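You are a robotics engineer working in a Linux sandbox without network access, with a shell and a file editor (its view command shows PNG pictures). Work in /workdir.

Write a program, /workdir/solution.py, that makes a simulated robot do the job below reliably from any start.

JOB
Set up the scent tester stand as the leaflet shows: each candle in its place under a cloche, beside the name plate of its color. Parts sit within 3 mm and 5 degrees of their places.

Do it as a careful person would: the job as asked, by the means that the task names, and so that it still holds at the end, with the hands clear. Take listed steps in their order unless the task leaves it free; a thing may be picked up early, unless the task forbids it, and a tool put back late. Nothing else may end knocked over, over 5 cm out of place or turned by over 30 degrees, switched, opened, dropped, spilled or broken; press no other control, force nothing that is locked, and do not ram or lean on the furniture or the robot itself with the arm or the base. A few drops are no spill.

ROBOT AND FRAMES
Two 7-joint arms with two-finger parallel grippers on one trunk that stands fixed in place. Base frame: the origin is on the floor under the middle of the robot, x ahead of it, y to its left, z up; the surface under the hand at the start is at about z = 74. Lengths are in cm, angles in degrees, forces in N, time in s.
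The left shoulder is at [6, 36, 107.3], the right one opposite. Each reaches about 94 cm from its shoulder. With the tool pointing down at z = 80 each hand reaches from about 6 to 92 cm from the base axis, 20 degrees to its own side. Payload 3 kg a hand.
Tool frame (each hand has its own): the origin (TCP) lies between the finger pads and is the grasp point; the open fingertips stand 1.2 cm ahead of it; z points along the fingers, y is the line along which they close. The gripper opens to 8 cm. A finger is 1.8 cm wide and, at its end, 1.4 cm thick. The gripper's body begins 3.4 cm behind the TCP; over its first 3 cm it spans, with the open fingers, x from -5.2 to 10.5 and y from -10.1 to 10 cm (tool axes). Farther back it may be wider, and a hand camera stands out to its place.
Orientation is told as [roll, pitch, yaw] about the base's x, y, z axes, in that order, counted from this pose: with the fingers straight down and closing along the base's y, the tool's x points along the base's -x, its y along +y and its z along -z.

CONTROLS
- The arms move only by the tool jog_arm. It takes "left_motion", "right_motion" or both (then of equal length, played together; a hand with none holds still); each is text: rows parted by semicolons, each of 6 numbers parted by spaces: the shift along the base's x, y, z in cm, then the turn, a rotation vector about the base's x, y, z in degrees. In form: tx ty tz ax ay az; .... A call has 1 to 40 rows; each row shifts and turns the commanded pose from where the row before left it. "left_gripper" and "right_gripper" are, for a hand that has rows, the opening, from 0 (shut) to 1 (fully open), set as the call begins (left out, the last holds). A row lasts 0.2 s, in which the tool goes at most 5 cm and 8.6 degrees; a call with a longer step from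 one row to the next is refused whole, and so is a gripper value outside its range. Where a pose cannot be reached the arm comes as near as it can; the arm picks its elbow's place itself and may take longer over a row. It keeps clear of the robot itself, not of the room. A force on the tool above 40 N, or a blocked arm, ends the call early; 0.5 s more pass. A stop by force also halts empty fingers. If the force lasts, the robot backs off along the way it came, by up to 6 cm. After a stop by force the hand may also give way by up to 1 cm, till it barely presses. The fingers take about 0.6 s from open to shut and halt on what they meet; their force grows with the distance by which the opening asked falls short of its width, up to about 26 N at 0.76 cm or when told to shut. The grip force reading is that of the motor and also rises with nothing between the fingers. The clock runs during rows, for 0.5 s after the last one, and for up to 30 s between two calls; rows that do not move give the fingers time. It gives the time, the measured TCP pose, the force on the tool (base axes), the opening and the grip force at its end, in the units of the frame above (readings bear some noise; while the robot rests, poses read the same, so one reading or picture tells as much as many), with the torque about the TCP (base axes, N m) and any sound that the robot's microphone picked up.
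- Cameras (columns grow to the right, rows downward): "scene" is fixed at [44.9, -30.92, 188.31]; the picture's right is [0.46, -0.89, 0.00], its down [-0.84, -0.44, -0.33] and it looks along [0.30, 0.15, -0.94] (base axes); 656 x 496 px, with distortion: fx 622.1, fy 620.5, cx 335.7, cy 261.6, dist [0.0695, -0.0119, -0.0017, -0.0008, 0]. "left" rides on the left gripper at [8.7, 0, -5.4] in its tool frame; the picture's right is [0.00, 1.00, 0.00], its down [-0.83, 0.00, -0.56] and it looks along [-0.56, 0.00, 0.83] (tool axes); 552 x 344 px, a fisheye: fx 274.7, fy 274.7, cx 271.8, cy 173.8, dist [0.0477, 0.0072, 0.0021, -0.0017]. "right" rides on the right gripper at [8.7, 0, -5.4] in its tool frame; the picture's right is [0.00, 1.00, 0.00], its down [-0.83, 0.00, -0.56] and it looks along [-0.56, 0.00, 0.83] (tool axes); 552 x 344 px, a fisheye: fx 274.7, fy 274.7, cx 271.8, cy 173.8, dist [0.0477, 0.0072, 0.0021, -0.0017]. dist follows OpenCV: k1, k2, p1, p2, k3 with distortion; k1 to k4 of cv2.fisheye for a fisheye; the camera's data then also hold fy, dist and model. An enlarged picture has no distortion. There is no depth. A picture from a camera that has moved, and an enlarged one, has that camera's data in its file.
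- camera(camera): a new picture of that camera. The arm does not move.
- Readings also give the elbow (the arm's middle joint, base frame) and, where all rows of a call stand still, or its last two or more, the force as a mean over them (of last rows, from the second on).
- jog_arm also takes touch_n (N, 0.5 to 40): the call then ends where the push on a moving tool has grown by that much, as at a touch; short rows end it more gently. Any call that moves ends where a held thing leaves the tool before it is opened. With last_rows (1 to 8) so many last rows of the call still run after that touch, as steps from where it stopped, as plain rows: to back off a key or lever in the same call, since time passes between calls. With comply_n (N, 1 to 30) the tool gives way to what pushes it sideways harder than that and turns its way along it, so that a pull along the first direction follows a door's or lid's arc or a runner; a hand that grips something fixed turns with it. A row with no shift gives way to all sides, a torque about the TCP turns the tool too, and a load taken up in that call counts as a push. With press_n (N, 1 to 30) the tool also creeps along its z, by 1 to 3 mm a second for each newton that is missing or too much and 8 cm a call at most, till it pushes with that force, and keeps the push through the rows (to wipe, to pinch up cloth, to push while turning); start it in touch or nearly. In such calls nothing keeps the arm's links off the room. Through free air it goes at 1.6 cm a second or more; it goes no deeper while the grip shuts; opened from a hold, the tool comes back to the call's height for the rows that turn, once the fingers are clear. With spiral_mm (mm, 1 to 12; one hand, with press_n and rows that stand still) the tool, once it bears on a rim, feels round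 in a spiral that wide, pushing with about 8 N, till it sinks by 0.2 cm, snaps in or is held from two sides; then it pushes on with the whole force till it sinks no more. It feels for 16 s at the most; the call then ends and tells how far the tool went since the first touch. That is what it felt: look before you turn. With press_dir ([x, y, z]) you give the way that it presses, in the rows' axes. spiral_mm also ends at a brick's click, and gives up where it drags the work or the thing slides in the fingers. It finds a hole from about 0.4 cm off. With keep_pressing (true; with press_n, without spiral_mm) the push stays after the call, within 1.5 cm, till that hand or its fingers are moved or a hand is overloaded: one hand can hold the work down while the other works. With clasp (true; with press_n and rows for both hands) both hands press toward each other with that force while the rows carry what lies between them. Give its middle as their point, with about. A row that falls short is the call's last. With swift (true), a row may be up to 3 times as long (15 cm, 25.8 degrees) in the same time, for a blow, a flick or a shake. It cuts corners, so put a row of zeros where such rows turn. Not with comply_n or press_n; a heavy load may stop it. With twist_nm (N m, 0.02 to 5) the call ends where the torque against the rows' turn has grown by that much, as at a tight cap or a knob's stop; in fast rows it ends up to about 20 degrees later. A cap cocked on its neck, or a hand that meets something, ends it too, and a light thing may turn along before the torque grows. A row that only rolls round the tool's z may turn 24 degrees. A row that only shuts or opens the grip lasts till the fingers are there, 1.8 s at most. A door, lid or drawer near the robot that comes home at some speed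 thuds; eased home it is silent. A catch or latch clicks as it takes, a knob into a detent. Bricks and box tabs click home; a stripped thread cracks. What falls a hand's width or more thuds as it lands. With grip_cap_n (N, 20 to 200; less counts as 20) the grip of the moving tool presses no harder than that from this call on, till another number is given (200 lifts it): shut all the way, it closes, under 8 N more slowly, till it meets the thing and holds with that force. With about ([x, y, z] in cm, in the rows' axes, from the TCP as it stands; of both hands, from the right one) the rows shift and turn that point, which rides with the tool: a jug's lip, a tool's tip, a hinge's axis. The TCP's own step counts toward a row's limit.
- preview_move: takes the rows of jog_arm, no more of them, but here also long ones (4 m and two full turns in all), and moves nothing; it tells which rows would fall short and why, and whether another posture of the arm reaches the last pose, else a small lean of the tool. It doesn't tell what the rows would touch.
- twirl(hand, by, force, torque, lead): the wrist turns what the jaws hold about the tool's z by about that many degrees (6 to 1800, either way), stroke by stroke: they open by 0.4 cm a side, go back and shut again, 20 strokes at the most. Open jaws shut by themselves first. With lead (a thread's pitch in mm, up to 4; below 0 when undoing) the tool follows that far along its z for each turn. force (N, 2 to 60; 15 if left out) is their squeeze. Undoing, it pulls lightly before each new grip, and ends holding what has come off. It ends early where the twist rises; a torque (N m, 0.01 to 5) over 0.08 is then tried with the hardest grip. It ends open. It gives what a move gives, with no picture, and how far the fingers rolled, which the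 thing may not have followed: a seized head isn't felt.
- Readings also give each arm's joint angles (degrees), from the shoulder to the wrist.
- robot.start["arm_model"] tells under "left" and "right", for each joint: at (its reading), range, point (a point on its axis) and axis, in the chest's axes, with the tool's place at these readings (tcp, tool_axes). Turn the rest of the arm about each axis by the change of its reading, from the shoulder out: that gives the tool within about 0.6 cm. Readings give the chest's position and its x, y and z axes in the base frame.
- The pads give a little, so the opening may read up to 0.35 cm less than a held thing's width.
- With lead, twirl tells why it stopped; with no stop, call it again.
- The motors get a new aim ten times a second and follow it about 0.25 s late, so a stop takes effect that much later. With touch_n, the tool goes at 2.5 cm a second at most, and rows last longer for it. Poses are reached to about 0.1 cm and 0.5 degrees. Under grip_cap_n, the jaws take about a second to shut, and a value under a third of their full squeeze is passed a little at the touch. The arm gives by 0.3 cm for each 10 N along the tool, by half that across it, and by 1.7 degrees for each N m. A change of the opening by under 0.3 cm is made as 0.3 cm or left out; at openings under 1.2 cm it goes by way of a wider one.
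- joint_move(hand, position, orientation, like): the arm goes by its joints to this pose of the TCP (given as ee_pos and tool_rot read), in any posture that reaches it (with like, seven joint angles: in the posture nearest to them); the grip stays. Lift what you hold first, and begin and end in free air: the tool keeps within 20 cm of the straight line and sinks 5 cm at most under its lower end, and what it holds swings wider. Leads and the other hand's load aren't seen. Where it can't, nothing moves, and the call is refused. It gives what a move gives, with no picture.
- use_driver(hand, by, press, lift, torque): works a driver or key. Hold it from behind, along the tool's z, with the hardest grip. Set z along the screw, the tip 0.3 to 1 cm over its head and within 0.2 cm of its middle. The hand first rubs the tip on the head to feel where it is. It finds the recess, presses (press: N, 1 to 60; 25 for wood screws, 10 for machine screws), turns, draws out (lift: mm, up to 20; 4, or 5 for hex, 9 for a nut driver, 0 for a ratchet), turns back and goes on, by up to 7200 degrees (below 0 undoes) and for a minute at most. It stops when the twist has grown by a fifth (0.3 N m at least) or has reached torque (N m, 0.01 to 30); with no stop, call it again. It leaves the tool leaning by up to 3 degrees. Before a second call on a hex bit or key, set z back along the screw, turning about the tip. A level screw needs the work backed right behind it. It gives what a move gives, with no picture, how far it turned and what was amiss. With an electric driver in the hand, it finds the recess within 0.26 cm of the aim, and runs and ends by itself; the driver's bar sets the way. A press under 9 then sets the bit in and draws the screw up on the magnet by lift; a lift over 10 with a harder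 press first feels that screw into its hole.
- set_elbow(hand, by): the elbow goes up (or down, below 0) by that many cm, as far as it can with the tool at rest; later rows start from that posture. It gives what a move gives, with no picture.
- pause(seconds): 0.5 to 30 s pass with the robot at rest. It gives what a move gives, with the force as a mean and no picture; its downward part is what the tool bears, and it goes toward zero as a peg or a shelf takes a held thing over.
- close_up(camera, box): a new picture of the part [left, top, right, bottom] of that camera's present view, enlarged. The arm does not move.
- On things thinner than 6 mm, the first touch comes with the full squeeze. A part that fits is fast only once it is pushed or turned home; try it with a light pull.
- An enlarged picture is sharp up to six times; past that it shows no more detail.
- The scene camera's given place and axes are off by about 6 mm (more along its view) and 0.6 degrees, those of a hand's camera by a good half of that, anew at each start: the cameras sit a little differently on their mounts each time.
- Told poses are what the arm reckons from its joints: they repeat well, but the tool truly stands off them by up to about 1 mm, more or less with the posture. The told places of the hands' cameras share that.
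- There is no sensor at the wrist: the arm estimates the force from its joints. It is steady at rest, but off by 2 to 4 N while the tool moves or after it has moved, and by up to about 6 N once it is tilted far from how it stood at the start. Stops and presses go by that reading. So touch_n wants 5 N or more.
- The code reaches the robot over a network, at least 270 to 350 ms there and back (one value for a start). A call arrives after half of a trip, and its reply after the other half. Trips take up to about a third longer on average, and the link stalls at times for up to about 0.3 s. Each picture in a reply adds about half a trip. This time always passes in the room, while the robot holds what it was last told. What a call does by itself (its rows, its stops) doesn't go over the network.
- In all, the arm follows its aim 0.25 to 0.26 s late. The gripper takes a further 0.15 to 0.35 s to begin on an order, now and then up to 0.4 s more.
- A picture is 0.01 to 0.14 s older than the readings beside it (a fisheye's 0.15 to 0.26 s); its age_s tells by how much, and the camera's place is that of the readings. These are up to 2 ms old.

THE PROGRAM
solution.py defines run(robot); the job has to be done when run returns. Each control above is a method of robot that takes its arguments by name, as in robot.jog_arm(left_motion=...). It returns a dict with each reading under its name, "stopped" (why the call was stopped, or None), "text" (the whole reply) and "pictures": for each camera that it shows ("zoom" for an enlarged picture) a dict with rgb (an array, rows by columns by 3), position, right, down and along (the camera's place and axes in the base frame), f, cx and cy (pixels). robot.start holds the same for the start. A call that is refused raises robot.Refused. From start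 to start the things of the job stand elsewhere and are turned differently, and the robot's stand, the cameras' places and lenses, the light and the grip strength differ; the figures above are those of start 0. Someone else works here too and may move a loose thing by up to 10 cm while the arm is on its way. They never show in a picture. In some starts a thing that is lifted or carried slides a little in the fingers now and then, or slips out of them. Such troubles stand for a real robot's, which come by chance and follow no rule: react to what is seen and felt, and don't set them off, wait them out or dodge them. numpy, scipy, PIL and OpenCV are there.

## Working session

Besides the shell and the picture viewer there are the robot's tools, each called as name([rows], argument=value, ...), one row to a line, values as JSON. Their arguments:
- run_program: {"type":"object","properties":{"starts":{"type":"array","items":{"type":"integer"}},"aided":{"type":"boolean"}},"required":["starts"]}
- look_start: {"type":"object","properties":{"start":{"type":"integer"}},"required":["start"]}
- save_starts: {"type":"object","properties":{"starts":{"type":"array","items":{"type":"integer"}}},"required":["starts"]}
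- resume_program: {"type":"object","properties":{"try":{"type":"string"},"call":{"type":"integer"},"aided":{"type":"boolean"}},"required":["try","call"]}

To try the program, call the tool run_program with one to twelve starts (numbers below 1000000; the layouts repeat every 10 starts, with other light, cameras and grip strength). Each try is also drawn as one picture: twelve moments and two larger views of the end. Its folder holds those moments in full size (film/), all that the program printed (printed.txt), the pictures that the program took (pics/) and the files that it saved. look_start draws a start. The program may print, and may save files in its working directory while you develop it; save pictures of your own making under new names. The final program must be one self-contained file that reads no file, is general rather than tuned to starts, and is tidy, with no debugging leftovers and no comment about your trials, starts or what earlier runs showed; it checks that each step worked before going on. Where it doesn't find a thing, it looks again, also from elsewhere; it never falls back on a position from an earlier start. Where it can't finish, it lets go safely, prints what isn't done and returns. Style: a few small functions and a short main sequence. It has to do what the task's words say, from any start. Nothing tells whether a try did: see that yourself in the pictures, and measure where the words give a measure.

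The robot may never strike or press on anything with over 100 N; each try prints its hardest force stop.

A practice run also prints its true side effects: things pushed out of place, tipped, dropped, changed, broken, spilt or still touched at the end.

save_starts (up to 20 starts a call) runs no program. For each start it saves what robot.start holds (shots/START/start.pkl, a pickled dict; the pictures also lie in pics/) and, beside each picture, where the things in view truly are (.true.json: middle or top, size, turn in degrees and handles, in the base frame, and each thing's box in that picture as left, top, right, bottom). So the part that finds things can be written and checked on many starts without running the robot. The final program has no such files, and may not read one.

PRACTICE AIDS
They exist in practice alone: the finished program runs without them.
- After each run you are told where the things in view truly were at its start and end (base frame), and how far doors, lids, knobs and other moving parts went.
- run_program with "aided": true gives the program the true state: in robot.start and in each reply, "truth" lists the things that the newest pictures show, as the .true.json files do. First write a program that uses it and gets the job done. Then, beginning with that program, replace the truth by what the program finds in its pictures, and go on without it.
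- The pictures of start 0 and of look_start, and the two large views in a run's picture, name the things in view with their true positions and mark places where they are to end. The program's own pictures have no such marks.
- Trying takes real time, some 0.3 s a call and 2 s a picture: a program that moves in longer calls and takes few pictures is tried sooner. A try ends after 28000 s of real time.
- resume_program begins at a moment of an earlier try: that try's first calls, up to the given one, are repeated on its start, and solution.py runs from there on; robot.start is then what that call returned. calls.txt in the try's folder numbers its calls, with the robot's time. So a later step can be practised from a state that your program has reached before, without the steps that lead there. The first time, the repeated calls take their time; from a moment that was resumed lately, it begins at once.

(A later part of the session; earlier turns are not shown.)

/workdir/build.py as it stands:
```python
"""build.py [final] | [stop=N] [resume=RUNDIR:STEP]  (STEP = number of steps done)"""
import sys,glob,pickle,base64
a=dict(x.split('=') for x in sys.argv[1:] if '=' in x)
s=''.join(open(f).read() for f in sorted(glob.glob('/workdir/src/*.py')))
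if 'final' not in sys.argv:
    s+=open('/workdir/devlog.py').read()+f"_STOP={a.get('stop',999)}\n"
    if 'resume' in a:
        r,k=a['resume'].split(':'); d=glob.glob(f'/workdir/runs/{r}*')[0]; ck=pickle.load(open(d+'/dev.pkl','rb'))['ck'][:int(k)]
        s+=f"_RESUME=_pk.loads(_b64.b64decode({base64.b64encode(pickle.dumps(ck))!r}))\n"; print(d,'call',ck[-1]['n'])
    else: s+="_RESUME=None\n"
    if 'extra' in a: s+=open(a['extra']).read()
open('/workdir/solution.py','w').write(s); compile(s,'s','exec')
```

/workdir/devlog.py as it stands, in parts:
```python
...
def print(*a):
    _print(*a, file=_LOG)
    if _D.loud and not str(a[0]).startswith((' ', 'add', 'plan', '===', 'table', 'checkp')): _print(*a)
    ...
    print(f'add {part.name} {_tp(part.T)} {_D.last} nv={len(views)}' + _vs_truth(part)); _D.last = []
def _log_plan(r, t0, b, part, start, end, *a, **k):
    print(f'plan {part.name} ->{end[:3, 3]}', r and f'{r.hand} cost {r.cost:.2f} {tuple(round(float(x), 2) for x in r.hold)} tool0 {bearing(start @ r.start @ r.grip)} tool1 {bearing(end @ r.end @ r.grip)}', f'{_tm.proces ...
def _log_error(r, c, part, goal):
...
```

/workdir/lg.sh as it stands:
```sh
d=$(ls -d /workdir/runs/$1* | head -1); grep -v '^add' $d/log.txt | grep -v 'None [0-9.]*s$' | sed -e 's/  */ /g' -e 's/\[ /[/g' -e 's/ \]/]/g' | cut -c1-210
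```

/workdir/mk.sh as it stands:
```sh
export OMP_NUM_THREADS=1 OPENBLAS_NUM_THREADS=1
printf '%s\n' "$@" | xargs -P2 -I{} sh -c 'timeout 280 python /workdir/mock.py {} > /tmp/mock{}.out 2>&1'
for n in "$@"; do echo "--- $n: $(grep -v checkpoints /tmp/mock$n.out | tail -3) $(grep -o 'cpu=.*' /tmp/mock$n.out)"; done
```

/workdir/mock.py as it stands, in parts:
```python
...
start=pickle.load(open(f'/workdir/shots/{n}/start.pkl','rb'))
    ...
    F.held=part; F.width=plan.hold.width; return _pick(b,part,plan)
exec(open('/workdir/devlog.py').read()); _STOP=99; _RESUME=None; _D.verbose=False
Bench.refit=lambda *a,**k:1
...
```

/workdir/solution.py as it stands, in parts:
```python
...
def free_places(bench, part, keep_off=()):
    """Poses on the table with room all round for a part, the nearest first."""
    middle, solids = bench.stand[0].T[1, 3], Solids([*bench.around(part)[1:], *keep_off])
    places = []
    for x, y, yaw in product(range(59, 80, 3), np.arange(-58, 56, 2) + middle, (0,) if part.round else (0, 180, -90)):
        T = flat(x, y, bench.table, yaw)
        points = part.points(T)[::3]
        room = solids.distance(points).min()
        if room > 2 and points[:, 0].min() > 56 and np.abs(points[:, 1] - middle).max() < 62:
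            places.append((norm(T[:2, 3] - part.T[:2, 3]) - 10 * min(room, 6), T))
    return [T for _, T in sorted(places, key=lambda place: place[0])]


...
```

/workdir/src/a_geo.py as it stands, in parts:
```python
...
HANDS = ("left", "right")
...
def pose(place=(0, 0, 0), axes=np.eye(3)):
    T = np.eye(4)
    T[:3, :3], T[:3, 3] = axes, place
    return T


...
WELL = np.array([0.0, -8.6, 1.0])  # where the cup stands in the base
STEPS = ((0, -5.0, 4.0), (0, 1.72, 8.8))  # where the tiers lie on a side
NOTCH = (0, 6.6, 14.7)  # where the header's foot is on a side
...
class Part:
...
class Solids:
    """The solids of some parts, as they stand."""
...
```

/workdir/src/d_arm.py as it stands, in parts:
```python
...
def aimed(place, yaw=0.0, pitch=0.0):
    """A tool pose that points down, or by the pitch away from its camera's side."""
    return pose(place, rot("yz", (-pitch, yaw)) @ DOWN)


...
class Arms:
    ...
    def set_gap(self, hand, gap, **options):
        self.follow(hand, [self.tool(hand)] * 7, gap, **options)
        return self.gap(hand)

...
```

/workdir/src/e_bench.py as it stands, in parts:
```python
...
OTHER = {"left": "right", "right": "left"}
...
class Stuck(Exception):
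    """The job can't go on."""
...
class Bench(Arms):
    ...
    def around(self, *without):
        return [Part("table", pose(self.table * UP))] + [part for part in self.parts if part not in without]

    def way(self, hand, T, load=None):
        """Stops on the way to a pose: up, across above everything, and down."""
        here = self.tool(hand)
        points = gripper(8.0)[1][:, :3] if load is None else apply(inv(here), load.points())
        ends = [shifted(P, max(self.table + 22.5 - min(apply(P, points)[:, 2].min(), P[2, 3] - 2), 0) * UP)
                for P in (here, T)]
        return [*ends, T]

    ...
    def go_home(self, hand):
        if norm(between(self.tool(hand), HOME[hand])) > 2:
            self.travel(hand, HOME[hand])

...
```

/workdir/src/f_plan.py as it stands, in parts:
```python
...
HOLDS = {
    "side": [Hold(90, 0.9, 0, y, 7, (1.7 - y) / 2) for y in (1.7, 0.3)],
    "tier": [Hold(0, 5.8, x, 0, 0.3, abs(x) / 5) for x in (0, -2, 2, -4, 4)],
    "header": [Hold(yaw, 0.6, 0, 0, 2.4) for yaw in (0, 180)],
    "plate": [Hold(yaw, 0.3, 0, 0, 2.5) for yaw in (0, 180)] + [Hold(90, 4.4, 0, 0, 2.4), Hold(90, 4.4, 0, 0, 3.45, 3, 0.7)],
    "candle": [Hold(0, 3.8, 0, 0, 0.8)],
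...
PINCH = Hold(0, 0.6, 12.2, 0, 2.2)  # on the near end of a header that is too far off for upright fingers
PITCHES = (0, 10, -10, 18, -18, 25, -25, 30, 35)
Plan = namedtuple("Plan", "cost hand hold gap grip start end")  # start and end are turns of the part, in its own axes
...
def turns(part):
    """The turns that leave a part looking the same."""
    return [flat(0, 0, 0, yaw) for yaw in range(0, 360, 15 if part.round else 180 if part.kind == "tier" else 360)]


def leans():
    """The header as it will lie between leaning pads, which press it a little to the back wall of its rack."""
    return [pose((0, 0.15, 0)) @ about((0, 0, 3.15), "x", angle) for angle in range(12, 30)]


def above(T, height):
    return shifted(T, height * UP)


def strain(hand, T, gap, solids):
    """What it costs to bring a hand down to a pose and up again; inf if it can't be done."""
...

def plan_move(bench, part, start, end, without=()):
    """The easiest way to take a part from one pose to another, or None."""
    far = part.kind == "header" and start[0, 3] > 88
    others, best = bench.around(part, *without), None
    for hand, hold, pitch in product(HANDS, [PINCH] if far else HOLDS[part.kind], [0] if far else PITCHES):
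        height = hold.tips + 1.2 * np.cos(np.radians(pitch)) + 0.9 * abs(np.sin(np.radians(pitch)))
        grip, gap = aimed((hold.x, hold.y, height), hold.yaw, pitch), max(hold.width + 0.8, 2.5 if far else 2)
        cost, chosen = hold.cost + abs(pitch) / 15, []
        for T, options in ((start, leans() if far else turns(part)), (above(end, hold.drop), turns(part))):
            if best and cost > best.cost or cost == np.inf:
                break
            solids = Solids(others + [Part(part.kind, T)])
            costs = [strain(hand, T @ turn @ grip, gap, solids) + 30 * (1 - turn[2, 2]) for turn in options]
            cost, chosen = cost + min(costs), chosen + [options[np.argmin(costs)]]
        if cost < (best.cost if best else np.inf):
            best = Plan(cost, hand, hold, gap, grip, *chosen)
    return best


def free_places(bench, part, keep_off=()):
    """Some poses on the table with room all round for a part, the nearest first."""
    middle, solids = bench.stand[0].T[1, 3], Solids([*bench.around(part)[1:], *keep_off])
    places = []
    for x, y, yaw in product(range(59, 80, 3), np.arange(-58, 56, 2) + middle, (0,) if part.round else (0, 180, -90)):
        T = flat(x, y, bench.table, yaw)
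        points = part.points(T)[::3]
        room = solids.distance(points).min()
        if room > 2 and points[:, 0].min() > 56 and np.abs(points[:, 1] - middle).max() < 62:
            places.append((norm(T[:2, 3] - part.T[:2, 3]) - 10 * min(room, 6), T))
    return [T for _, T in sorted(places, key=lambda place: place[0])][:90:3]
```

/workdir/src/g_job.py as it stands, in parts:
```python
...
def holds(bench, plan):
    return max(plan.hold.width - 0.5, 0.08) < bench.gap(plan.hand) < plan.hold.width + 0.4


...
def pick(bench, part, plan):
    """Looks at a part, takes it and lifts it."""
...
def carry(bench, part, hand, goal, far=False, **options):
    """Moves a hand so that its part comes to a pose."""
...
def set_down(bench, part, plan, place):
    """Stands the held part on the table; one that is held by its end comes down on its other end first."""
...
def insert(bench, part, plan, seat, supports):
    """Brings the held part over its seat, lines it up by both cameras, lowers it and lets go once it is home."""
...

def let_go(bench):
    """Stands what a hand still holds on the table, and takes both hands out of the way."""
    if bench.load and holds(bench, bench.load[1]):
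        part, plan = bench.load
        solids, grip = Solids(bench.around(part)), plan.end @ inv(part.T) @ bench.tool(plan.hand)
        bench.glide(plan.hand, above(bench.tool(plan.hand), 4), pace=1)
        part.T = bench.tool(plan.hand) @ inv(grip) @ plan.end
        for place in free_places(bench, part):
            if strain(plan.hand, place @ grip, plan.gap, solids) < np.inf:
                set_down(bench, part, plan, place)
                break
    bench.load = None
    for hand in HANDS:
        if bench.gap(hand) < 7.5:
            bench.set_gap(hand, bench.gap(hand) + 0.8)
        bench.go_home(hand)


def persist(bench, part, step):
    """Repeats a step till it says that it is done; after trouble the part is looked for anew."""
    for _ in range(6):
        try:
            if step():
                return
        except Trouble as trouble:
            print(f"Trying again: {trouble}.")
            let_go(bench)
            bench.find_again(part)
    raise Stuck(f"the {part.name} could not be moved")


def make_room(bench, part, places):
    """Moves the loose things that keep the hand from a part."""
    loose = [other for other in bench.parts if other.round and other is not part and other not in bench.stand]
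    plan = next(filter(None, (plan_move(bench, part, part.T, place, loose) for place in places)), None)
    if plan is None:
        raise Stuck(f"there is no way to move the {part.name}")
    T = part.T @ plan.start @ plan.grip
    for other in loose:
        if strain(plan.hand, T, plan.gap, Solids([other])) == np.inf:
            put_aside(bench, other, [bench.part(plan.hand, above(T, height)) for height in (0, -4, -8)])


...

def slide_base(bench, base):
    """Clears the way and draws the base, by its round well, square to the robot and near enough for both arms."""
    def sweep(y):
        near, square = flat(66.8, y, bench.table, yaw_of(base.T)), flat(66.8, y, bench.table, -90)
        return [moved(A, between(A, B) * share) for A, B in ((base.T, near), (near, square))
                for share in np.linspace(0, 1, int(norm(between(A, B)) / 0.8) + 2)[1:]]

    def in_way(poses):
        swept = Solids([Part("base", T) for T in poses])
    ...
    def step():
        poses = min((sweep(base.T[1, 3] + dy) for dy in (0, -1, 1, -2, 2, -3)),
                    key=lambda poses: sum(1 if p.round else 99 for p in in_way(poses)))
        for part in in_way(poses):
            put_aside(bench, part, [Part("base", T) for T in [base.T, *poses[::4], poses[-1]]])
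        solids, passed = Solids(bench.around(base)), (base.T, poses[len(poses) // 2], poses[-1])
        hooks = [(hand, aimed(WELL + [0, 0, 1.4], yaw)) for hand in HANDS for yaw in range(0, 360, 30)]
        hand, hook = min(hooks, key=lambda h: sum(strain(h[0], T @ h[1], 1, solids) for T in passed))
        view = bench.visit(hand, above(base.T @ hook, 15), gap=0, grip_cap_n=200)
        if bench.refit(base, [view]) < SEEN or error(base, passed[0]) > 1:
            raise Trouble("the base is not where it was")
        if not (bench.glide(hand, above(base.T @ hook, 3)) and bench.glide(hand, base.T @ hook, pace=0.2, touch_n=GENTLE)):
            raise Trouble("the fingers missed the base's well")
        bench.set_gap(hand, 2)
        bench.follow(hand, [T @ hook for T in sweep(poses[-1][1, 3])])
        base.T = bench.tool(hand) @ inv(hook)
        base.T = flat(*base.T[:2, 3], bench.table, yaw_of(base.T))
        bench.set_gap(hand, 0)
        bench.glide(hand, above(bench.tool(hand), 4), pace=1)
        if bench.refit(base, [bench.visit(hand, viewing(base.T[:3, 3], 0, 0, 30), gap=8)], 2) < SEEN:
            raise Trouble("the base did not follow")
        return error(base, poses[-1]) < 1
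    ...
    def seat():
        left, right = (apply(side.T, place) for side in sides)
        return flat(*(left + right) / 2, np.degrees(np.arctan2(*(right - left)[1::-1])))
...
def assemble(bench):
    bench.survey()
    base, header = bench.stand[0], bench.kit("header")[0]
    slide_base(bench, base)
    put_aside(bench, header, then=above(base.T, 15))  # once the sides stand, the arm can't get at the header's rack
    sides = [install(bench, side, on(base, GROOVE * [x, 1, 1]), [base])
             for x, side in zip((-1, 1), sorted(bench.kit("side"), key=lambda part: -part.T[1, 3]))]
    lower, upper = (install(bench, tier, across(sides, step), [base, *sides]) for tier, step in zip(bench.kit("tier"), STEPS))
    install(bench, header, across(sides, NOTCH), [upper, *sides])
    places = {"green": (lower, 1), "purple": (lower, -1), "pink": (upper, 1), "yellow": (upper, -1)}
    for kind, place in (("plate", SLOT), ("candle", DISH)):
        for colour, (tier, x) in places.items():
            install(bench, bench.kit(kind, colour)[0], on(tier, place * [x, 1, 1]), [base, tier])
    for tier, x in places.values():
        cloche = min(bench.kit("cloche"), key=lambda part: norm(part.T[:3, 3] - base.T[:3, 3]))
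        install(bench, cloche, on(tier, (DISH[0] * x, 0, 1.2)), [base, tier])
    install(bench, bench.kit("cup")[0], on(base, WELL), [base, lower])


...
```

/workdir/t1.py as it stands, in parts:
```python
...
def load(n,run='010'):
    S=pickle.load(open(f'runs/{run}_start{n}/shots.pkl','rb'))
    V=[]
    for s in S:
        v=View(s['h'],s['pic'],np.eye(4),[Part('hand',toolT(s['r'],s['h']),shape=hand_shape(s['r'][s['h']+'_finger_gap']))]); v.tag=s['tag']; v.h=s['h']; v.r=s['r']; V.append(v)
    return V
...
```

```bash
cd /workdir && python - <<'E'
def sub(f,a,b):
    s=open(f).read(); assert a in s,(f,a); open(f,'w').write(s.replace(a,b))
s=open('src/f_plan.py').read()
a=s.index('def plan_move'); b=s.index('def free_places')
s=s[:a]+'''def easiest(hand, T, options, grip, gap, solids):
    """Of some turns of a part at a pose, the one at which a grip costs least, and that cost."""
    costs = [strain(hand, T @ turn @ grip, gap, solids) + 30 * (1 - turn[2, 2]) for turn in options]
    return options[np.argmin(costs)], min(costs)


def takes(bench, part, start, without=()):
    """The ways to take a part that stands at a pose, the easiest first."""
    far = part.kind == "header" and start[0, 3] > 88
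    solids, found = Solids(bench.around(part, *without) + [Part(part.kind, start)]), []
    for hand, hold, pitch in product(HANDS, [PINCH] if far else HOLDS[part.kind], [0] if far else PITCHES):
        height = hold.tips + 1.2 * np.cos(np.radians(pitch)) + 0.9 * abs(np.sin(np.radians(pitch)))
        grip, gap = aimed((hold.x, hold.y, height), hold.yaw, pitch), max(hold.width + 0.8, 2.5 if far else 2)
        turn, cost = easiest(hand, start, leans() if far else turns(part), grip, gap, solids)
        if cost < np.inf:
            found.append(Plan(cost + hold.cost + abs(pitch) / 15, hand, hold, gap, grip, turn, None))
    return sorted(found, key=lambda plan: plan.cost)


def plan_move(bench, part, ways, end):
    """Of some ways to take a part, the easiest to bring it to a pose with, or None."""
    best = None
    for plan in ways:
        if best is None or plan.cost < best.cost:
            T = above(end, plan.hold.drop)
            solids = Solids(bench.around(part) + [Part(part.kind, T)])
            turn, cost = easiest(plan.hand, T, turns(part), plan.grip, plan.gap, solids)
            if plan.cost + cost < (best.cost if best else np.inf):
                best = plan._replace(cost=plan.cost + cost, end=turn)
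    return best


'''+s[b:]
s=s.replace('''place[0])][:90:3]''','''place[0])][::3]''').replace("Some poses on","Poses on")
open('src/f_plan.py','w').write(s)
s=open('src/g_job.py').read()
a=s.index('def let_go'); b=s.index('def persist')
s=s[:a]+'''def let_go(bench):
    """Stands what a hand still holds on the table, and takes both hands out of the way."""
    if bench.load and holds(bench, bench.load[1]):
        part, plan = bench.load
        carry(bench, part, plan.hand, above(part.T, 4), pace=1)
        bench.go_home(OTHER[plan.hand])
        for place in free_places(bench, part):
            if onward := plan_move(bench, part, [plan], place):
                set_down(bench, part, onward, place)
                break
    bench.load = None
    for hand in HANDS:
        if bench.gap(hand) < 7.5:
            bench.set_gap(hand, bench.gap(hand) + 0.8)
        bench.go_home(hand)


'''+s[b:]
a=s.index('def make_room'); b=s.index('def slide_base')
s=s[:a]+'''def ways_to_take(bench, part):
    """The ways to take a part; loose things that leave the hand no room are moved first."""
    if not takes(bench, part, part.T):
        loose = [other for other in bench.parts if other.round and other is not part and other not in bench.stand]
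        for plan in takes(bench, part, part.T, loose)[:1]:
            T = part.T @ plan.start @ plan.grip
            for other in loose:
                if strain(plan.hand, T, plan.gap, Solids([other])) == np.inf:
                    put_aside(bench, other, keep_off=[bench.part(plan.hand, above(T, height)) for height in (0, -4, -8)])
    return takes(bench, part, part.T)


def put_aside(bench, part, places=(), keep_off=(), then=None):
    """Moves a part to one of some places or to a free one; if asked, to one from where it can go on to a pose."""
    def step():
        ways = ways_to_take(bench, part)
        for place in [*places, *free_places(bench, part, keep_off)]:
            plan = plan_move(bench, part, ways, place)
            if plan and (then is None or plan_move(bench, part, takes(bench, part, place), then)):
                pick(bench, part, plan)
                set_down(bench, part, plan, place)
                return True
        raise Stuck(f"there is no way to move the {part.name}")
    persist(bench, part, step)


def install(bench, part, seat, supports):
    """Puts a part in its seat, which is a function of the supports as they stand."""
    def step():
        plan = plan_move(bench, part, ways_to_take(bench, part), seat())
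        if plan is None:
            return put_aside(bench, part, then=seat())
        pick(bench, part, plan)
        insert(bench, part, plan, seat, supports)
        return True
    persist(bench, part, step)
    bench.stand.append(part)
    return part


'''+s[b:]
s=s.replace('put_aside(bench, part, [Part("base", T) for T in [base.T, *poses[::4], poses[-1]]])','put_aside(bench, part, keep_off=[Part("base", T) for T in [base.T, *poses[::4], poses[-1]]])')
s=s.replace("put_aside(bench, header, then=above(base.T, 15))","put_aside(bench, header, [base.T @ pose(LEDGE)])")
open('src/g_job.py','w').write(s)
sub('src/a_geo.py','''STEPS = (''','''LEDGE = (0, -9.5, 1.6)  # where the base has room for the header to wait
STEPS = (''')
sub('devlog.py',"def _log_plan(r, t0, b, part, start, end, *a, **k):\n    print(","def _log_plan(r, t0, b, part, ways, end, *a, **k):\n    start = part.T\n    if r: print(")
E
sh mk.sh 0 1 2 3 4 5 6 7 8 9; grep -h '!' /tmp/mock?/log.txt | grep -v "'base'" | cut -c1-100 | sort | uniq -c | sort -rn | head -20;  grep -h '^plan' /tmp/mock7/log.txt | sed -e 's/  */ /g' | cut -c1-170
```

```text
--- 0: The stand is set up. 
--- 1: The stand is set up. 
--- 2: The stand is set up. 
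--- 3: The stand is set up. 
--- 4: The stand is set up. 
--- 5: The stand is set up. 
--- 6: The stand is set up. 
--- 7: The stand is set up. 
--- 8: The stand is set up. 
--- 9: The stand is set up. 
      1   !unreach right [ 64.05 -10.27  98.57   0.   -32.5   27.5 ]
plan header ->[ 57.3 -19.05 75.49] right cost 2.69 (0.0, 0.6, 12.2, 0.0, 2.2, 0.0, 0.0) tool0 [ 90.94 -31.26 77.88 19. 0. -90.12] tool1 [ 57.3 -31.25 78.89 0. 0. -90. ] 0
plan side ->[69. -7.05 74.49] right cost 2.85 (90.0, 0.9, 0.0, 0.3, 7.0, 0.7, 0.0) tool0 [ 75.63 -54.34 82.81 -0. -18. 0.15] tool1 [ 69.3 -7.05 82.91 -0. -18. 0. ] 0.1s
plan side ->[ 69. -31.05 74.49] right cost 2.79 (90.0, 0.9, 0.0, 0.3, 7.0, 0.7, 0.0) tool0 [ 75.69 -60.73 82.81 -0. -18. 0.11] tool1 [ 69.3 -31.05 82.91 -0. -18. 0. ] 0.0
plan tier ->[ 64. -19.05 78.49] left cost 1.83 (0.0, 5.8, -2.0, 0.0, 0.3, 0.4, 0.0) tool0 [72.35 15.16 75.39 0. 0. 0.02] tool1 [ 64. -17.05 79.99 0. 0. -90. ] 0.1s
plan tier ->[ 70.72 -19.05 83.29] left cost 3.42 (0.0, 5.8, -4.0, 0.0, 0.3, 0.8, 0.0) tool0 [ 71.21 30.18 75.61 -0. -18. 33.74] tool1 [ 70.72 -15.05 85.01 0. -18. -90. ] 
plan header ->[ 75.6 -19.05 89.19] right cost 1.19 (180.0, 0.6, 0.0, 0.0, 2.4, 0.0, 0.0) tool0 [ 57.3 -19.05 79.09 0. 0. 90. ] tool1 [ 75.6 -19.05 92.79 0. 0. 90. ] 0.0s
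plan green plate ->[ 64. -21.85 78.89] left cost 3.73 (90.0, 4.4, 0.0, 0.0, 2.4, 0.0, 0.0) tool0 [ 84.3 0.24 78.36 0. -25. 0.12] tool1 [ 64. -21.85 82.76 0. -25. 0. ] 0.0
plan purple plate ->[ 64. -16.25 78.89] left cost 2.41 (0.0, 0.3, 0.0, 0.0, 2.5, 0.0, 0.0) tool0 [ 79.42 0.59 78.41 0. -18. -90.44] tool1 [ 64. -16.25 82.81 0. -18. -90. 
plan pink plate ->[ 70.72 -21.85 83.69] left cost 3.35 (90.0, 4.4, 0.0, 0.0, 2.4, 0.0, 0.0) tool0 [ 84.61 7.24 78.39 0. -35. -0.62] tool1 [ 70.72 -21.85 87.59 0. -35. 0. 
plan yellow plate ->[ 70.72 -16.25 83.69] left cost 5.70 (90.0, 4.4, 0.0, 0.0, 3.45, 3.0, 0.7) tool0 [ 79.03 6.97 79.36 -0. -18. -0.77] tool1 [ 70.72 -16.25 88.56 -0. -18
plan green candle ->[ 64. -27.35 79.29] right cost 2.83 (0.0, 3.8, 0.0, 0.0, 0.8, 0.0, 0.0) tool0 [ 59.2 6.32 76.03 -0. -10. 44.76] tool1 [ 64. -27.35 81.43 0. -10. 30. ]
plan purple candle ->[ 64. -10.75 79.29] left cost 2.79 (0.0, 3.8, 0.0, 0.0, 0.8, 0.0, 0.0) tool0 [ 64.73 8.29 76.03 -0. -10. -29.92] tool1 [ 64. -10.75 81.43 -0. -10. -3
plan pink candle ->[ 70.72 -27.35 84.09] right cost 3.98 (0.0, 3.8, 0.0, 0.0, 0.8, 0.0, 0.0) tool0 [ 62.19 -0.61 76.16 -0. -25. -45. ] tool1 [ 70.72 -27.35 86.36 0. -25. 
plan yellow candle ->[ 70.72 -10.75 84.09] left cost 3.86 (0.0, 3.8, 0.0, 0.0, 0.8, 0.0, 0.0) tool0 [ 74.55 3.71 76.16 0. -25. -30.25] tool1 [ 70.72 -10.75 86.36 -0. -25.
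plan cloche ->[ 64. -27.35 79.69] right cost 2.21 (0.0, 1.54, 0.0, 0.0, 5.05, 0.0, 0.0) tool0 [ 60.01 -38.54 80.14 0. 0. -0.68] tool1 [ 64. -27.35 85.94 0. 0. 15. ] 0.9s
plan cloche ->[ 64. -10.75 79.69] right cost 2.20 (0.0, 1.54, 0.0, 0.0, 5.05, 0.0, 0.0) tool0 [ 81.85 -38.24 80.14 0. 0. -1.08] tool1 [ 64. -10.75 85.94 0. 0. 30. ] 0.9s
plan cloche ->[ 70.72 -27.35 84.49] right cost 2.22 (0.0, 1.54, 0.0, 0.0, 5.05, 0.0, 0.0) tool0 [ 71.38 -46.18 80.14 0. 0. -15.34] tool1 [ 70.72 -27.35 90.74 0. 0. 15. ] 
plan cloche ->[ 70.72 -10.75 84.49] right cost 2.26 (0.0, 1.54, 0.0, 0.0, 5.05, 0.0, 0.0) tool0 [ 59.95 -48.73 80.14 0. 0. -16.14] tool1 [ 70.72 -10.75 90.74 0. 0. 0. ] 1
plan cup ->[ 58.2 -19.05 74.89] right cost 1.59 (0.0, 3.6, 0.0, 0.0, 1.2, 0.0, 0.0) tool0 [ 78.64 -44.95 76.43 -0. -10. -0.06] tool1 [ 58.2 -19.05 77.43 0. -10. 0. ] 0.3s
```

```bash
cd /workdir
python build.py stop=8
```

```text
(no output)
```

run_program(starts=[100], aided=true)

```text
start 100: the program ran to its end; ended at 648 s after 243 calls; force stops 0; side effects: none; picture: runs/029_start100/film.png
truly, at the start (base frame, cm): walnut stand base middle [71.8, -13.9, 74.8], turned -93.0 degrees; stepped side middle [75.4, -49.3, 83.5], turned -90.0 degrees; stepped side middle [75.4, -55.7, 83.5], turned -90.0 degrees; tester tier middle [78.2, 20.3, 74.6], turned -4.0 degrees; tester tier middle [82.9, 33.9, 74.6], turned 175.0 degrees; header board middle [90.9, -14.0, 76.9], turned -90.0 degrees; purple tester candle middle [75.0, 9.0, 75.2], turned -95.0 degrees; glass cloche middle [62.0, -33.4, 77.2], turned -96.0 degrees; purple name plate middle [79.3, 5.5, 76.6], turned -90.0 degrees; green tester candle middle [61.3, 12.2, 75.2], turned -40.0 degrees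; glass cloche middle [58.4, -42.0, 77.2], turned -83.0 degrees; green name plate middle [84.5, 5.5, 76.6], turned -90.0 degrees; yellow tester candle middle [66.7, 4.9, 75.2], turned 14.0 degrees; glass cloche middle [80.8, -37.5, 77.2], turned -81.0 degrees; yellow name plate middle [79.3, 12.1, 76.6], turned -90.0 degrees; pink tester candle middle [60.7, 4.5, 75.2], turned 89.0 degrees
truly, at the end (base frame, cm): walnut stand base middle [66.6, -14.1, 74.8], turned -91.0 degrees; stepped side middle [68.9, -2.1, 83.5], turned -91.0 degrees; stepped side middle [68.7, -26.2, 83.5], turned -91.0 degrees; tester tier middle [63.8, -14.1, 79.1], turned -91.0 degrees; tester tier middle [70.5, -14.1, 83.9], turned 89.0 degrees; header board middle [75.3, -14.2, 91.7], turned -91.0 degrees; purple tester candle middle [75.0, 9.0, 75.2], turned -95.0 degrees; glass cloche middle [62.0, -33.4, 77.2], turned -96.0 degrees; purple name plate middle [79.3, 5.5, 76.6], turned -90.0 degrees; green tester candle middle [61.3, 12.2, 75.2], turned -40.0 degrees; glass cloche middle [58.4, -42.0, 77.2], turned -83.0 degrees; green name plate middle [84.5, 5.5, 76.6], turned -90.0 degrees; yellow tester candle middle [66.7, 4.9, 75.2], turned 14.0 degrees; glass cloche middle [80.8, -37.5, 77.2], turned -81.0 degrees; yellow name plate middle [79.3, 12.1, 76.6], turned -90.0 degrees; pink tester candle middle [60.7, 4.5, 75.2], turned 89.0 degrees
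Trying again: the header does not sit right.
Not finished: the header is not to be seen.
```

```bash
cd /workdir; sh lg.sh 029 | head -120
```

```text
=== step 0 survey call 0 t=0 cpu=0
table 73.88 [array([-0.34, 0.05, -0.62, -0.05, 0.39, -0.03]), array([0.34, 0.13, -0.52, 0.05, 0.13, -0.16])]
=== step 1 slide_base base call 35 t=84 cpu=100
 #37 jog r [63.09, -13.48, 91.25] F [-1.5, 0.4, 1.0] gap 0.0 29.0
 #38 f41 refit base at [71.8 -13.93 73.86 -0.25 -0.07 -93.06] moved [0.05 -0.03 -0.03] sh 0.79 dT=[0.01 -0.03 -0.14] dyaw=-0.1 tilt=0
 err 0.07 [0.05 -0.03 -0.01 0.05 -0.04 -0.03]
 #40 jog r [63.31, -13.46, 76.3] F [-0.4, 0.3, 0.7] gap 0.0 29.2
 #43 jog r [58.15, -13.93, 76.27] F [-0.6, -0.1, 0.6] gap 0.0 6.9
 #46 f42 refit base at [66.62 -14.14 73.88 -0.05 0.01 -90.68] moved [-0.1 -0.11 -0.08] sh 0.76 dT=[-0.08 -0.04 -0.12] dyaw=0.3 tilt=0
 err 0.50 [-0.18 -0.23 0. 0.01 0.05 -0.68]
=== step 2 put_aside header call 46 t=154 cpu=101
plan header ->[57.12 -14.02 75.48] right cost 2.80 (0.0, 0.6, 12.2, 0.0, 2.2, 0.0, 0.0) tool0 [90.52 -26.03 77.87 19.65 -0.03 -90.01] tool1 [56.98 -26.22 78.88 -0.05 0.01 -90.68] 0.0s
 #48 f43 refit header at [90.97 -14.04 74.49 0.62 -0.03 -90.28] moved [0.48 -0.21 -0.26] sh 0.63 dT=[0.05 -0.03 -0.11] dyaw=-0.3 tilt=0
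 err 0.58 [0.48 -0.21 0.01 -0.01 0.02 -0.26]
 #51 jog r [90.73, -26.21, 77.75] F [-12.1, -2.3, 2.3] gap 1.08 17.4
 #54 f44 measure header at [91.06 -14.66 84.79 19.5 0.37 -93.32] moved [0.75 -0.59 -1.97 -8.52 0.45 -3.2] sh 0.78 gap 0.6 dT=[-0.11 -0.33 0.36] dyaw=0.7 tilt=20
 #57 f45 measure header at [57.12 -14.22 79.49 -0.18 -4.41 -90.54] moved [-0.02 -0.23 -0.38 -1.5 0.06 0.11] sh 0.78 gap 0.6 dT=[0.03 -0.44 0.08] dyaw=-0.5 tilt=6
 #59 jog r [56.94, -25.74, 78.93] F [-0.3, -0.1, 1.1] gap 0.6 18.5
 #59 STOP stopped in row 13 (right hand): the force on the tool changed by as much as was asked; the [56.94, -25.74, 78.93] [-0.3, -0.1, 1.1]
=== step 3 install side call 61 t=201 cpu=101
plan side ->[68.96 -2.16 74.48] right cost 2.87 (90.0, 0.9, 0.0, 0.3, 7.0, 0.7, 0.0) tool0 [75.68 -49.32 82.78 0.5 -17.87 -0.2] tool1 [69.27 -2.17 82.9 0.01 -17.95 -0.68] 0.0s
 #63 f46 refit side at [75.33 -49.32 74.38 -0. 0.2 -89.6] moved [-0.02 -0.07 0.52] sh 0.68 dT=[-0.07 -0.05 -0.12] dyaw=0.4 tilt=0
 err 0.14 [-0.02 -0.07 0.02 -0.29 -0.12 0.52]
 #65 jog r [75.69, -49.37, 82.79] F [-0.1, 0.2, 1.0] gap 2.01 0.0
 #66 jog r [75.64, -49.36, 82.84] F [0.5, 0.3, -0.4] gap 0.9 25.6
 #68 f47 measure side at [75.51 -49.31 80.38 -1.11 0.31 -89.64] moved [0.18 -0.05 -0.04 -0.18 1.11 -0.18] sh 0.64 gap 0.9 dT=[0.29 -0.06 -0.13] dyaw=0.4 tilt=0
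 #73 f48 measure side at [68.73 -2.23 78.08 0.76 0. -90.57] moved [-0.24 0.02 0.18 -0.03 -0.97 0.06] sh 0.68 0.73 gap 0.9 dT=[-0.09 -0.03 -0.02] dyaw=-0.6 tilt=1
 err 2.33 [-0.19 -0.01 2.18 -0.02 -0.81 0.02]
 #74 jog r [69.22, -2.2, 84.24] F [-0.6, 0.7, -0.2] gap 0.9 26.2
 #76 f49 measure side at [68.99 -2.16 75.97 0.65 0.37 -90.37] moved [0.05 0.08 0.04 0.55 -0.39 0.26] sh 0.71 0.75 gap 0.9 dT=[-0.12 -0.02 0.07] dyaw=-0.4 tilt=0
 err 0.20 [0.07 0.04 0.02 0.35 -0.7 0.25]
 #78 jog r [69.2, -2.13, 82.85] F [-1.4, -1.4, 3.6] gap 0.9 25.9
 #80 f50 measure side at [68.87 -2.19 74.51 0.06 -0.48 -90.99] moved [-0.04 -0.05 -0.07 -0.46 0.2 -0.19] sh 0.65 0.73 gap 0.9 dT=[-0.14 -0.02 0.01] dyaw=0.0 tilt=0
 err 0.14 [-0.01 0.02 -0.05 -0.49 -0.1 -0.46]
 #84 f51 measure side at [68.89 -2.14 74.54 0.31 0.17 -90.8] moved [0.02 0.07 -0.02 0.16 -0.36 -0.27] sh 0.69 0.70 gap 2.01 dT=[-0.05 -0.07 0.04] dyaw=0.2 tilt=0
 err 0.14 [0.02 0.07 -0.03 0.16 -0.36 -0.3]
=== step 4 install side call 84 t=258 cpu=102
plan side ->[68.67 -26.21 74.56] right cost 2.80 (90.0, 0.9, 0.0, 0.3, 7.0, 0.7, 0.0) tool0 [75.71 -55.73 82.77 -0.18 -17.98 -0.1] tool1 [68.97 -26.21 82.98 0.01 -17.95 -0.5] 0.0s
 #87 f52 refit side at [75.32 -55.77 74.38 0.08 -0.17 -90.16] moved [-0.09 -0.02 -0.03] sh 0.72 dT=[-0.09 -0.05 -0.12] dyaw=-0.2 tilt=0
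 err 0.13 [-0.09 -0.02 0.02 0. -0.1 -0.03]
 #89 jog r [75.62, -55.71, 82.73] F [-0.6, -0.4, 1.5] gap 2.01 0.1
 #90 jog r [75.63, -55.7, 82.75] F [-0.7, -0.7, 1.1] gap 0.9 25.7
 #92 f53 measure side at [75.28 -55.75 79.99 -2.45 0.03 -90.42] moved [-0.09 0.05 -0.38 0.43 2.75 -0.2] sh 0.63 gap 0.87 dT=[0.26 -0.05 0.78] dyaw=-0.4 tilt=0
 #97 f54 measure side at [68.72 -26.35 77.19 2.34 -0.43 -90.4] moved [0.11 -0.18 -0.82 -0.68 -2.49 0.25] sh 0.69 0.65 gap 0.87 dT=[-0.05 -0.08 0.09] dyaw=-0.4 tilt=2
 err 1.68 [0.12 -0.15 1.23 -0.46 -2.38 0.21]
 #98 jog r [68.86, -26.15, 85.54] F [0.2, 0.7, 0.5] gap 0.87 26.7
 #100 f55 measure side at [68.61 -26.04 75.92 0.23 1.07 -90.12] moved [0.04 0.16 0.02 0.83 -0.09 0.35] sh 0.68 0.65 gap 0.87 dT=[-0.02 -0.11 -0.08] dyaw=-0.1 tilt=1
 err 0.22 [0.04 0.15 -0.05 1.06 -0.28 0.42]
 #101 jog r [68.85, -26.11, 85.54] F [-1.0, -0.4, 0.9] gap 0.87 26.7
 #103 f56 measure side at [68.56 -26.14 76.04 0.03 -0.04 -90.55] moved [0.01 0.05 0.12 0.03 -0.11 0.04] sh 0.69 0.71 gap 0.87 dT=[-0.14 -0.03 0.04] dyaw=0.5 tilt=1
 err 0.09 [-0.05 0.02 0.03 -0.05 -0.07 -0.05]
 #105 jog r [68.96, -26.1, 85.17] F [-0.8, 0.5, 1.3] gap 0.87 27.2
 #105 STOP stopped in row 11 (right hand): the force on the tool changed by as much as was asked; the [68.96, -26.1, 85.17] [-0.8, 0.5, 1.3]
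 #107 f57 measure side at [68.67 -26.2 75.65 0.13 -0.46 -90.6] moved [0.02 -0.02 -0.02 -0.14 -0.2 -0.06] sh 0.67 0.66 gap 0.87 dT=[-0.05 -0.03 0.05] dyaw=0.4 tilt=1
 err 1.08 [0.08 -0.03 1.05 -0.47 -0.17 -0.03]
 #110 f58 measure side at [68.57 -26.26 77.18 -0.12 -0.46 -90.74] moved [-0.04 -0.04 -0.01 0.01 0.15 -0.14] sh 0.67 0.64 gap 0.87 dT=[-0.11 -0.09 -0.02] dyaw=0.3 tilt=1
 err 1.21 [-0.02 -0.13 1.2 -0.47 0.08 -0.21]
 #111 jog r [68.89, -26.06, 85.49] F [0.0, -0.8, 0.1] gap 0.87 26.8
 #113 f59 measure side at [68.62 -26.09 76.01 0.07 0.14 -90.63] moved [0.05 -0.01 0.05 -0.07 -0.09 0.2] sh 0.67 0.67 gap 0.87 dT=[-0.1 -0.02 0.01] dyaw=0.4 tilt=1
 err 0.06 [0.02 0.05 0. 0.13 -0.12 -0.05]
 #115 jog r [68.92, -26.06, 84.09] F [-2.2, 0.2, 4.3] gap 0.87 27.0
 #117 f60 measure side at [68.65 -26.16 74.53 0.29 -0.44 -90.53] moved [-0.01 0.01 -0.08 -0.1 -0.12 -0.05] sh 0.66 0.72 gap 0.87 dT=[-0.09 0.01 0.03] dyaw=0.5 tilt=1
 err 0.15 [0.06 0. -0.06 -0.45 -0.33 -0.01]
 #121 f61 measure side at [68.65 -26.28 74.51 0.32 -0.43 -91.04] moved [0.05 -0.12 -0.08 -0.45 -0.36 -0.51] sh 0.69 0.64 gap 1.98 dT=[-0.1 -0.11 0.01] dyaw=-0.0 tilt=0
 err 0.13 [0.05 -0.05 -0.06 -0.45 -0.36 -0.46]
=== step 5 install tier call 121 t=333 cpu=103
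plan tier ->[63.73 -14.13 78.51] left cost 1.79 (0.0, 5.8, -2.0, 0.0, 0.3, 0.4, 0.0) tool0 [76.18 20.46 75.4 0.1 0. -4.51] tool1 [63.75 -12.13 80.01 0. 0. -90.5] 0.1s
 #124 f62 refit tier at [78.17 20.27 73.9 0.1 0.01 -4.43] moved [0. -0.04 0.08] sh 0.78 dT=[-0.03 -0.03 -0.1] dyaw=-0.4 tilt=0
 err 0.06 [0. -0.04 0.01 0. 0.01 0.08]
 #126 jog l [76.22, 20.35, 75.33] F [2.3, 1.6, -0.1] gap 6.6 0.0
 #127 jog l [76.22, 20.35, 75.35] F [1.7, 2.3, -0.5] gap 5.76 28.0
 #129 f63 measure tier at [78.16 20.22 79.93 -0.89 0.31 -4.24] moved [0. -0.03 0.12 -0.98 0.28 0.07] sh 0.79 gap 5.76 dT=[0.07 -0.07 -0.07] dyaw=-0.2 tilt=0
 #134 f64 measure tier at [63.75 -14.05 82.14 1.51 2.51 -90.17] moved [0.05 0.1 -0.28 2.7 -1.52 0.24] sh 0.60 0.68 0.53 0.67 gap 5.76 dT=[-0.07 0.03 -0.07] dyaw=-0.2 tilt=3
 err 2.53 [-0.05 0.04 1.86 2.5 -1.53 0.42]
 #135 jog l [63.82, -12.1, 81.87] F [1.9, 2.2, -2.1] gap 5.76 27.7
 #137 f65 measure tier at [63.78 -14.11 80.23 0.26 0.12 -90.71] moved [0.01 -0.03 0.02 -0.1 -0.05 -0.17] sh 0.60 0.70 0.49 0.70 gap 5.76 dT=[-0.02 -0.01 -0.07] dyaw=0.3 tilt=0
 err 0.10 [0.01 -0.05 -0.05 0.12 -0.26 -0.12]
 #139 jog l [63.88, -12.08, 80.1] F [0.1, 1.3, 3.0] gap 5.76 28.3
 #141 f66 measure tier at [63.83 -14.08 78.43 0.39 0.08 -90.62] moved [-0.01 0.02 -0.04 0.16 -0.13 -0.01] sh 0.64 0.67 0.36 0.69 gap 5.76 dT=[0.03 0.02 -0.07] dyaw=0.4 tilt=0
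 err 0.11 [0.04 -0.01 -0.05 0.07 -0.39 0.07]
 #145 f67 measure tier at [63.86 -14.09 78.45 0.56 0.05 -90.76] moved [0.07 -0.02 -0.03 0.04 -0.56 -0.08] sh 0.67 0.64 0.61 0.60 gap 6.57 dT=[0.05 0.01 -0.05] dyaw=0.2 tilt=0
 err 0.10 [0.05 -0.02 -0.03 0.04 -0.56 -0.12]
=== step 6 install tier call 145 t=395 cpu=105
plan tier ->[70.5 -14.2 83.32] left cost 1.99 (0.0, 5.8, 0.0, 0.0, 0.3, 0.0, 0.0) tool0 [82.92 33.85 75.53 -0.01 -9.96 -5.16] tool1 [70.5 -14.2 84.96 0. -10. -90.64] 0.1s
 #148 f68 refit tier at [82.99 33.86 73.9 -0.02 0.03 -5.18] moved [0.08 0.01 -0.02] sh 0.78 dT=[0.09 -0.04 -0.1] dyaw=-0.2 tilt=0
 err 0.08 [0.08 0.01 0.01 -0. -0.01 -0.02]
 #150 jog l [83.06, 33.84, 75.52] F [2.1, 2.4, 0.0] gap 6.57 0.1
 #151 jog l [83.06, 33.84, 75.53] F [2.4, 2.3, 0.0] gap 5.76 28.6
 #153 f69 measure tier at [82.91 33.8 79.99 -0.36 0.29 -5.3] moved [-0.12 0.01 0.1 -0.23 0.41 -0.18] sh 0.68 gap 5.76 dT=[0.02 0. -0.01] dyaw=-0.3 tilt=0
 #158 f70 measure tier at [70.46 -14.18 87.16 -0.12 -0.45 -90.21] moved [-0. 0.01 0.02 -0.24 0.15 0.11] sh 0.62 0.67 0.55 0.65 gap 5.76 dT=[-0.04 0.03 -0.04] dyaw=-0.2 tilt=1
 err 2.21 [0.05 0.01 2.1 -0.45 0.12 0.38]
 #159 jog l [70.44, -14.26, 86.68] F [2.8, -0.3, -1.7] gap 5.76 29.2
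 #161 f71 measure tier at [70.4 -14.13 85.1 -0.2 0.19 -90.97] moved [-0.04 0. -0.02 0.04 0.17 0.13] sh 0.66 0.66 0.57 0.67 gap 5.76 dT=[-0. -0.03 -0.1] dyaw=0.0 tilt=0
 err 0.13 [-0.05 0.04 0.04 0.19 0.19 -0.31]
 #163 jog l [70.51, -14.27, 84.84] F [1.7, -0.1, 3.6] gap 5.76 28.7
 #165 f72 measure tier at [70.49 -14.17 83.23 0.28 -0.03 -90.48] moved [0.02 -0.02 -0.02 -0.02 -0.47 -0.01] sh 0.66 0.65 0.50 0.71 gap 5.76 dT=[-0.01 -0.07 -0.07] dyaw=0.5 tilt=0
 err 0.18 [0.09 0.04 -0.05 -0.03 -0.28 0.32]
 #169 f73 measure tier at [70.45 -14.18 83.23 0.16 -0.09 -90.64] moved [0.05 0.02 -0.05 -0.1 -0.16 0.17] sh 0.67 0.67 0.57 0.64 gap 6.57 dT=[-0.05 -0.08 -0.07] dyaw=0.4 tilt=0
 err 0.08 [0.05 0. -0.04 -0.1 -0.16 -0.]
=== step 7 install header call 169 t=457 cpu=107
plan header ->[75.26 -14.27 89.19] right cost 1.30 (180.0, 0.6, 0.0, 0.0, 2.4, 0.0, 0.0) tool0 [57.13 -14.02 79.08 0.05 -0.01 89.32] tool1 [75.26 -14.27 92.79 0. 0. 89.34] 0.0s
 #172 f74 refit header at [57.1 -13.51 75.5 -0.28 0.05 -90.79] moved [-0.02 0.51 -0.11] sh 0.69 dT=[0.01 -0.21 -0.1] dyaw=0.2 tilt=0
 err 0.52 [-0.02 0.51 0.02 0.04 0.23 -0.11]
 #174 jog r [57.18, -13.5, 79.1] F [-0.5, 0.6, 0.6] gap 2.01 0.1
 #175 jog r [57.18, -13.51, 79.07] F [-0.2, -1.2, 0.4] gap 0.6 18.1
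 #177 f75 measure header at [57.12 -13.71 81.31 -0.47 -2.66 -91.06] moved [0.04 -0.18 -0.14 -2.66 0.12 -0.27] sh 0.78 gap 0.6 dT=[0.04 -0.3 -0.29] dyaw=-0.1 tilt=0
 #181 f76 measure header at [75.3 -13.94 95.4 0.65 2.37 -90.37] moved [-0.01 0.29 0.37 2.62 -0.25 0.13] sh 0.69 0.68 0.58 0.66 gap 0.6 dT=[0.08 -0.03 0.09] dyaw=-0.4 tilt=2
 err 3.08 [-0.06 0.3 2.5 2.37 -0.67 0.24]
 #182 jog r [75.34, -14.36, 96.27] F [0.2, -0.3, 0.8] gap 0.6 18.6
 #184 f77 measure header at [75.39 -14.23 92.95 -0.03 0.15 -90.42] moved [0.02 -0.02 0.06 -0.02 -0.01 -0.05] sh 0.65 0.67 0.63 0.67 gap 0.6 dT=[-0.01 -0.04 0.05] dyaw=-0.4 tilt=0
 err 0.13 [0.01 -0. 0.08 0.15 0.03 0.31]
 #186 jog r [75.34, -14.39, 92.84] F [-2.3, -0.6, 10.2] gap 0.6 18.5
 #187 jog r [75.35, -14.39, 92.84] F [-2.2, -0.4, 10.3] gap 0.6 18.8
 #189 f78 measure header at [75.59 -14.26 89.39 2.48 -0.09 -90.67] moved [0.18 0.01 -0.13 -0.17 -2.32 0.15] sh 0.72 0.67 0.70 0.63 gap 0.6 dT=[0.09 -0.06 -0.01] dyaw=0.3 tilt=0
 err 0.32 [0.21 -0.07 0.21 -0.12 -2.48 -0.09]
 #192 f79 measure header at [75.55 -14.28 92.66 2.67 -0.23 -90.6] moved [0.06 0.01 0. -0.14 -0.49 -0.03] sh 0.68 0.68 0.68 0.67 gap 0.6 dT=[0.14 -0.07 0.06] dyaw=-0.6 tilt=0
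 err 0.32 [0.17 -0.06 -0.2 -0.26 -2.67 0.05]
 #193 jog r [75.32, -14.39, 96.29] F [-0.6, -0.5, 0.6] gap 0.6 18.2
 #195 f80 measure header at [75.42 -14.23 92.89 -0.2 0.03 -90.53] moved [-0.02 -0. 0.06 -0.03 0.27 -0.04] sh 0.68 0.68 0.67 0.67 gap 0.6 dT=[0.13 -0.03 -0.01] dyaw=-0.5 tilt=3
 err 0.09 [0.05 -0.02 0.04 0.03 0.2 0.08]
```

```bash
cd /workdir && nproc; sh lg.sh 029 | tail -n +121 | head -24; cat fv.py; python fv.py 029 78
```

```text
2
 #197 jog r [75.34, -14.33, 92.85] F [-1.3, -1.5, 10.2] gap 0.6 17.9
 #198 jog r [75.35, -14.34, 92.84] F [-1.2, -1.3, 10.2] gap 0.6 18.2
 #200 f81 measure header at [75.5 -14.2 89.38 0.86 -0.14 -90.7] moved [0.01 0. -0.07 0.12 -0.55 0.03] sh 0.70 0.67 0.71 0.64 gap 0.6 dT=[0.16 0.01 -0.02] dyaw=0.3 tilt=2
 err 0.28 [0.15 0.02 0.21 -0.15 -0.85 -0.07]
 #204 f82 measure header at [75.39 -14.21 89.41 0.53 -0.13 -90.72] moved [0.04 0.01 0.25 -0.14 -0.53 -0.1] sh 0.75 0.68 0.69 0.65 gap 2.01 dT=[0.07 -0. 0.01] dyaw=0.3 tilt=0
 err 0.31 [-0.01 0.02 0.27 -0.14 -0.53 -0.06]
Trying again: the header does not sit right.
Not finished: the header is not to be seen.
checkpoints [35, 46, 61, 84, 121, 145, 169] cpu=122
"""fv.py RUN fitindex... : draws fits (after); library: loadfit(run,i)"""
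from dv import *
def rundir(r): return sorted(glob.glob(f'/workdir/runs/{r}*'))[0]
_C={}
def dev(r):
    if r not in _C: _C[r]=pickle.load(open(rundir(r)+'/dev.pkl','rb'))
    return _C[r]
def unl(p): return Part(p[0],p[2].copy(),p[1],Shape(p[3]) if p[3] is not None else None)
def loadfit(r,i,after=True):
    f=dev(r)['fits'][i]; V=[]
    for k,(h,lens,T,scr) in enumerate(f['views']):
        fn=glob.glob(f"{rundir(r)}/pics/{lens['call']:03d}_*.png"); fn=[x for x in fn if 'scene' not in x][0]
        v=View(h,dict(lens,rgb=cv2.imread(fn)[:,:,::-1].copy()),screens=[unl(p) for p in scr]); v.T=(f['vafter'][k] if after else T).copy(); V.append(v)
    P=[unl(p) for p in f['parts']]
    if after:
        for p,T in zip(P,f['after']): p.T=T.copy()
    fr=[([P[j] if t=='p' else V[j] for t,j in x[0]],*x[1:]) for x in f['freedoms']]
    return fr,P,V,[unl(p) for p in f['others']],f['reach']
def crop(v,P,O,size=520,margin=25,gain=1.4):
    px=v.project(P[0].points()); H,W=v.image.shape[:2]
    lo=np.clip(px.min(0)-margin,0,[W-40,H-40]).astype(int); hi=np.clip(px.max(0)+margin,lo+40,[W,H]).astype(int)
    k=max(1,int(size*1.0/max(hi-lo)+.5)); im=draw(v,P,O,k,gain,[*lo,*hi]); s=size/max(im.shape[:2])
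    im=cv2.resize(im,None,fx=s,fy=s,interpolation=cv2.INTER_AREA); out=np.zeros((size,size,3),np.uint8); out[:im.shape[0],:im.shape[1]]=im[:size,:size]; return out
if __name__=='__main__':
    ims=[]
    for i in sys.argv[2:]:
        fr,P,V,O,_=loadfit(sys.argv[1],int(i))
        ims+=[crop(v,P,O) for v in V]
    vt.sheet(ims,min(len(ims),3 if len(ims)!=4 else 2),'/workdir/tmp/a.png')Traceback (most recent call last):
  File "/workdir/fv.py", line 27, in <module>
    fr,P,V,O,_=loadfit(sys.argv[1],int(i))
               ~~~~~~~^^^^^^^^^^^^^^^^^^^^
  File "/workdir/fv.py", line 12, in loadfit
    fn=glob.glob(f"{rundir(r)}/pics/{lens['call']:03d}_*.png"); fn=[x for x in fn if 'scene' not in x][0]
                                                                   ~~~~~~~~~~~~~~~~~~~~~~~~~~~~~~~~~~~^^^
IndexError: list index out of range
```

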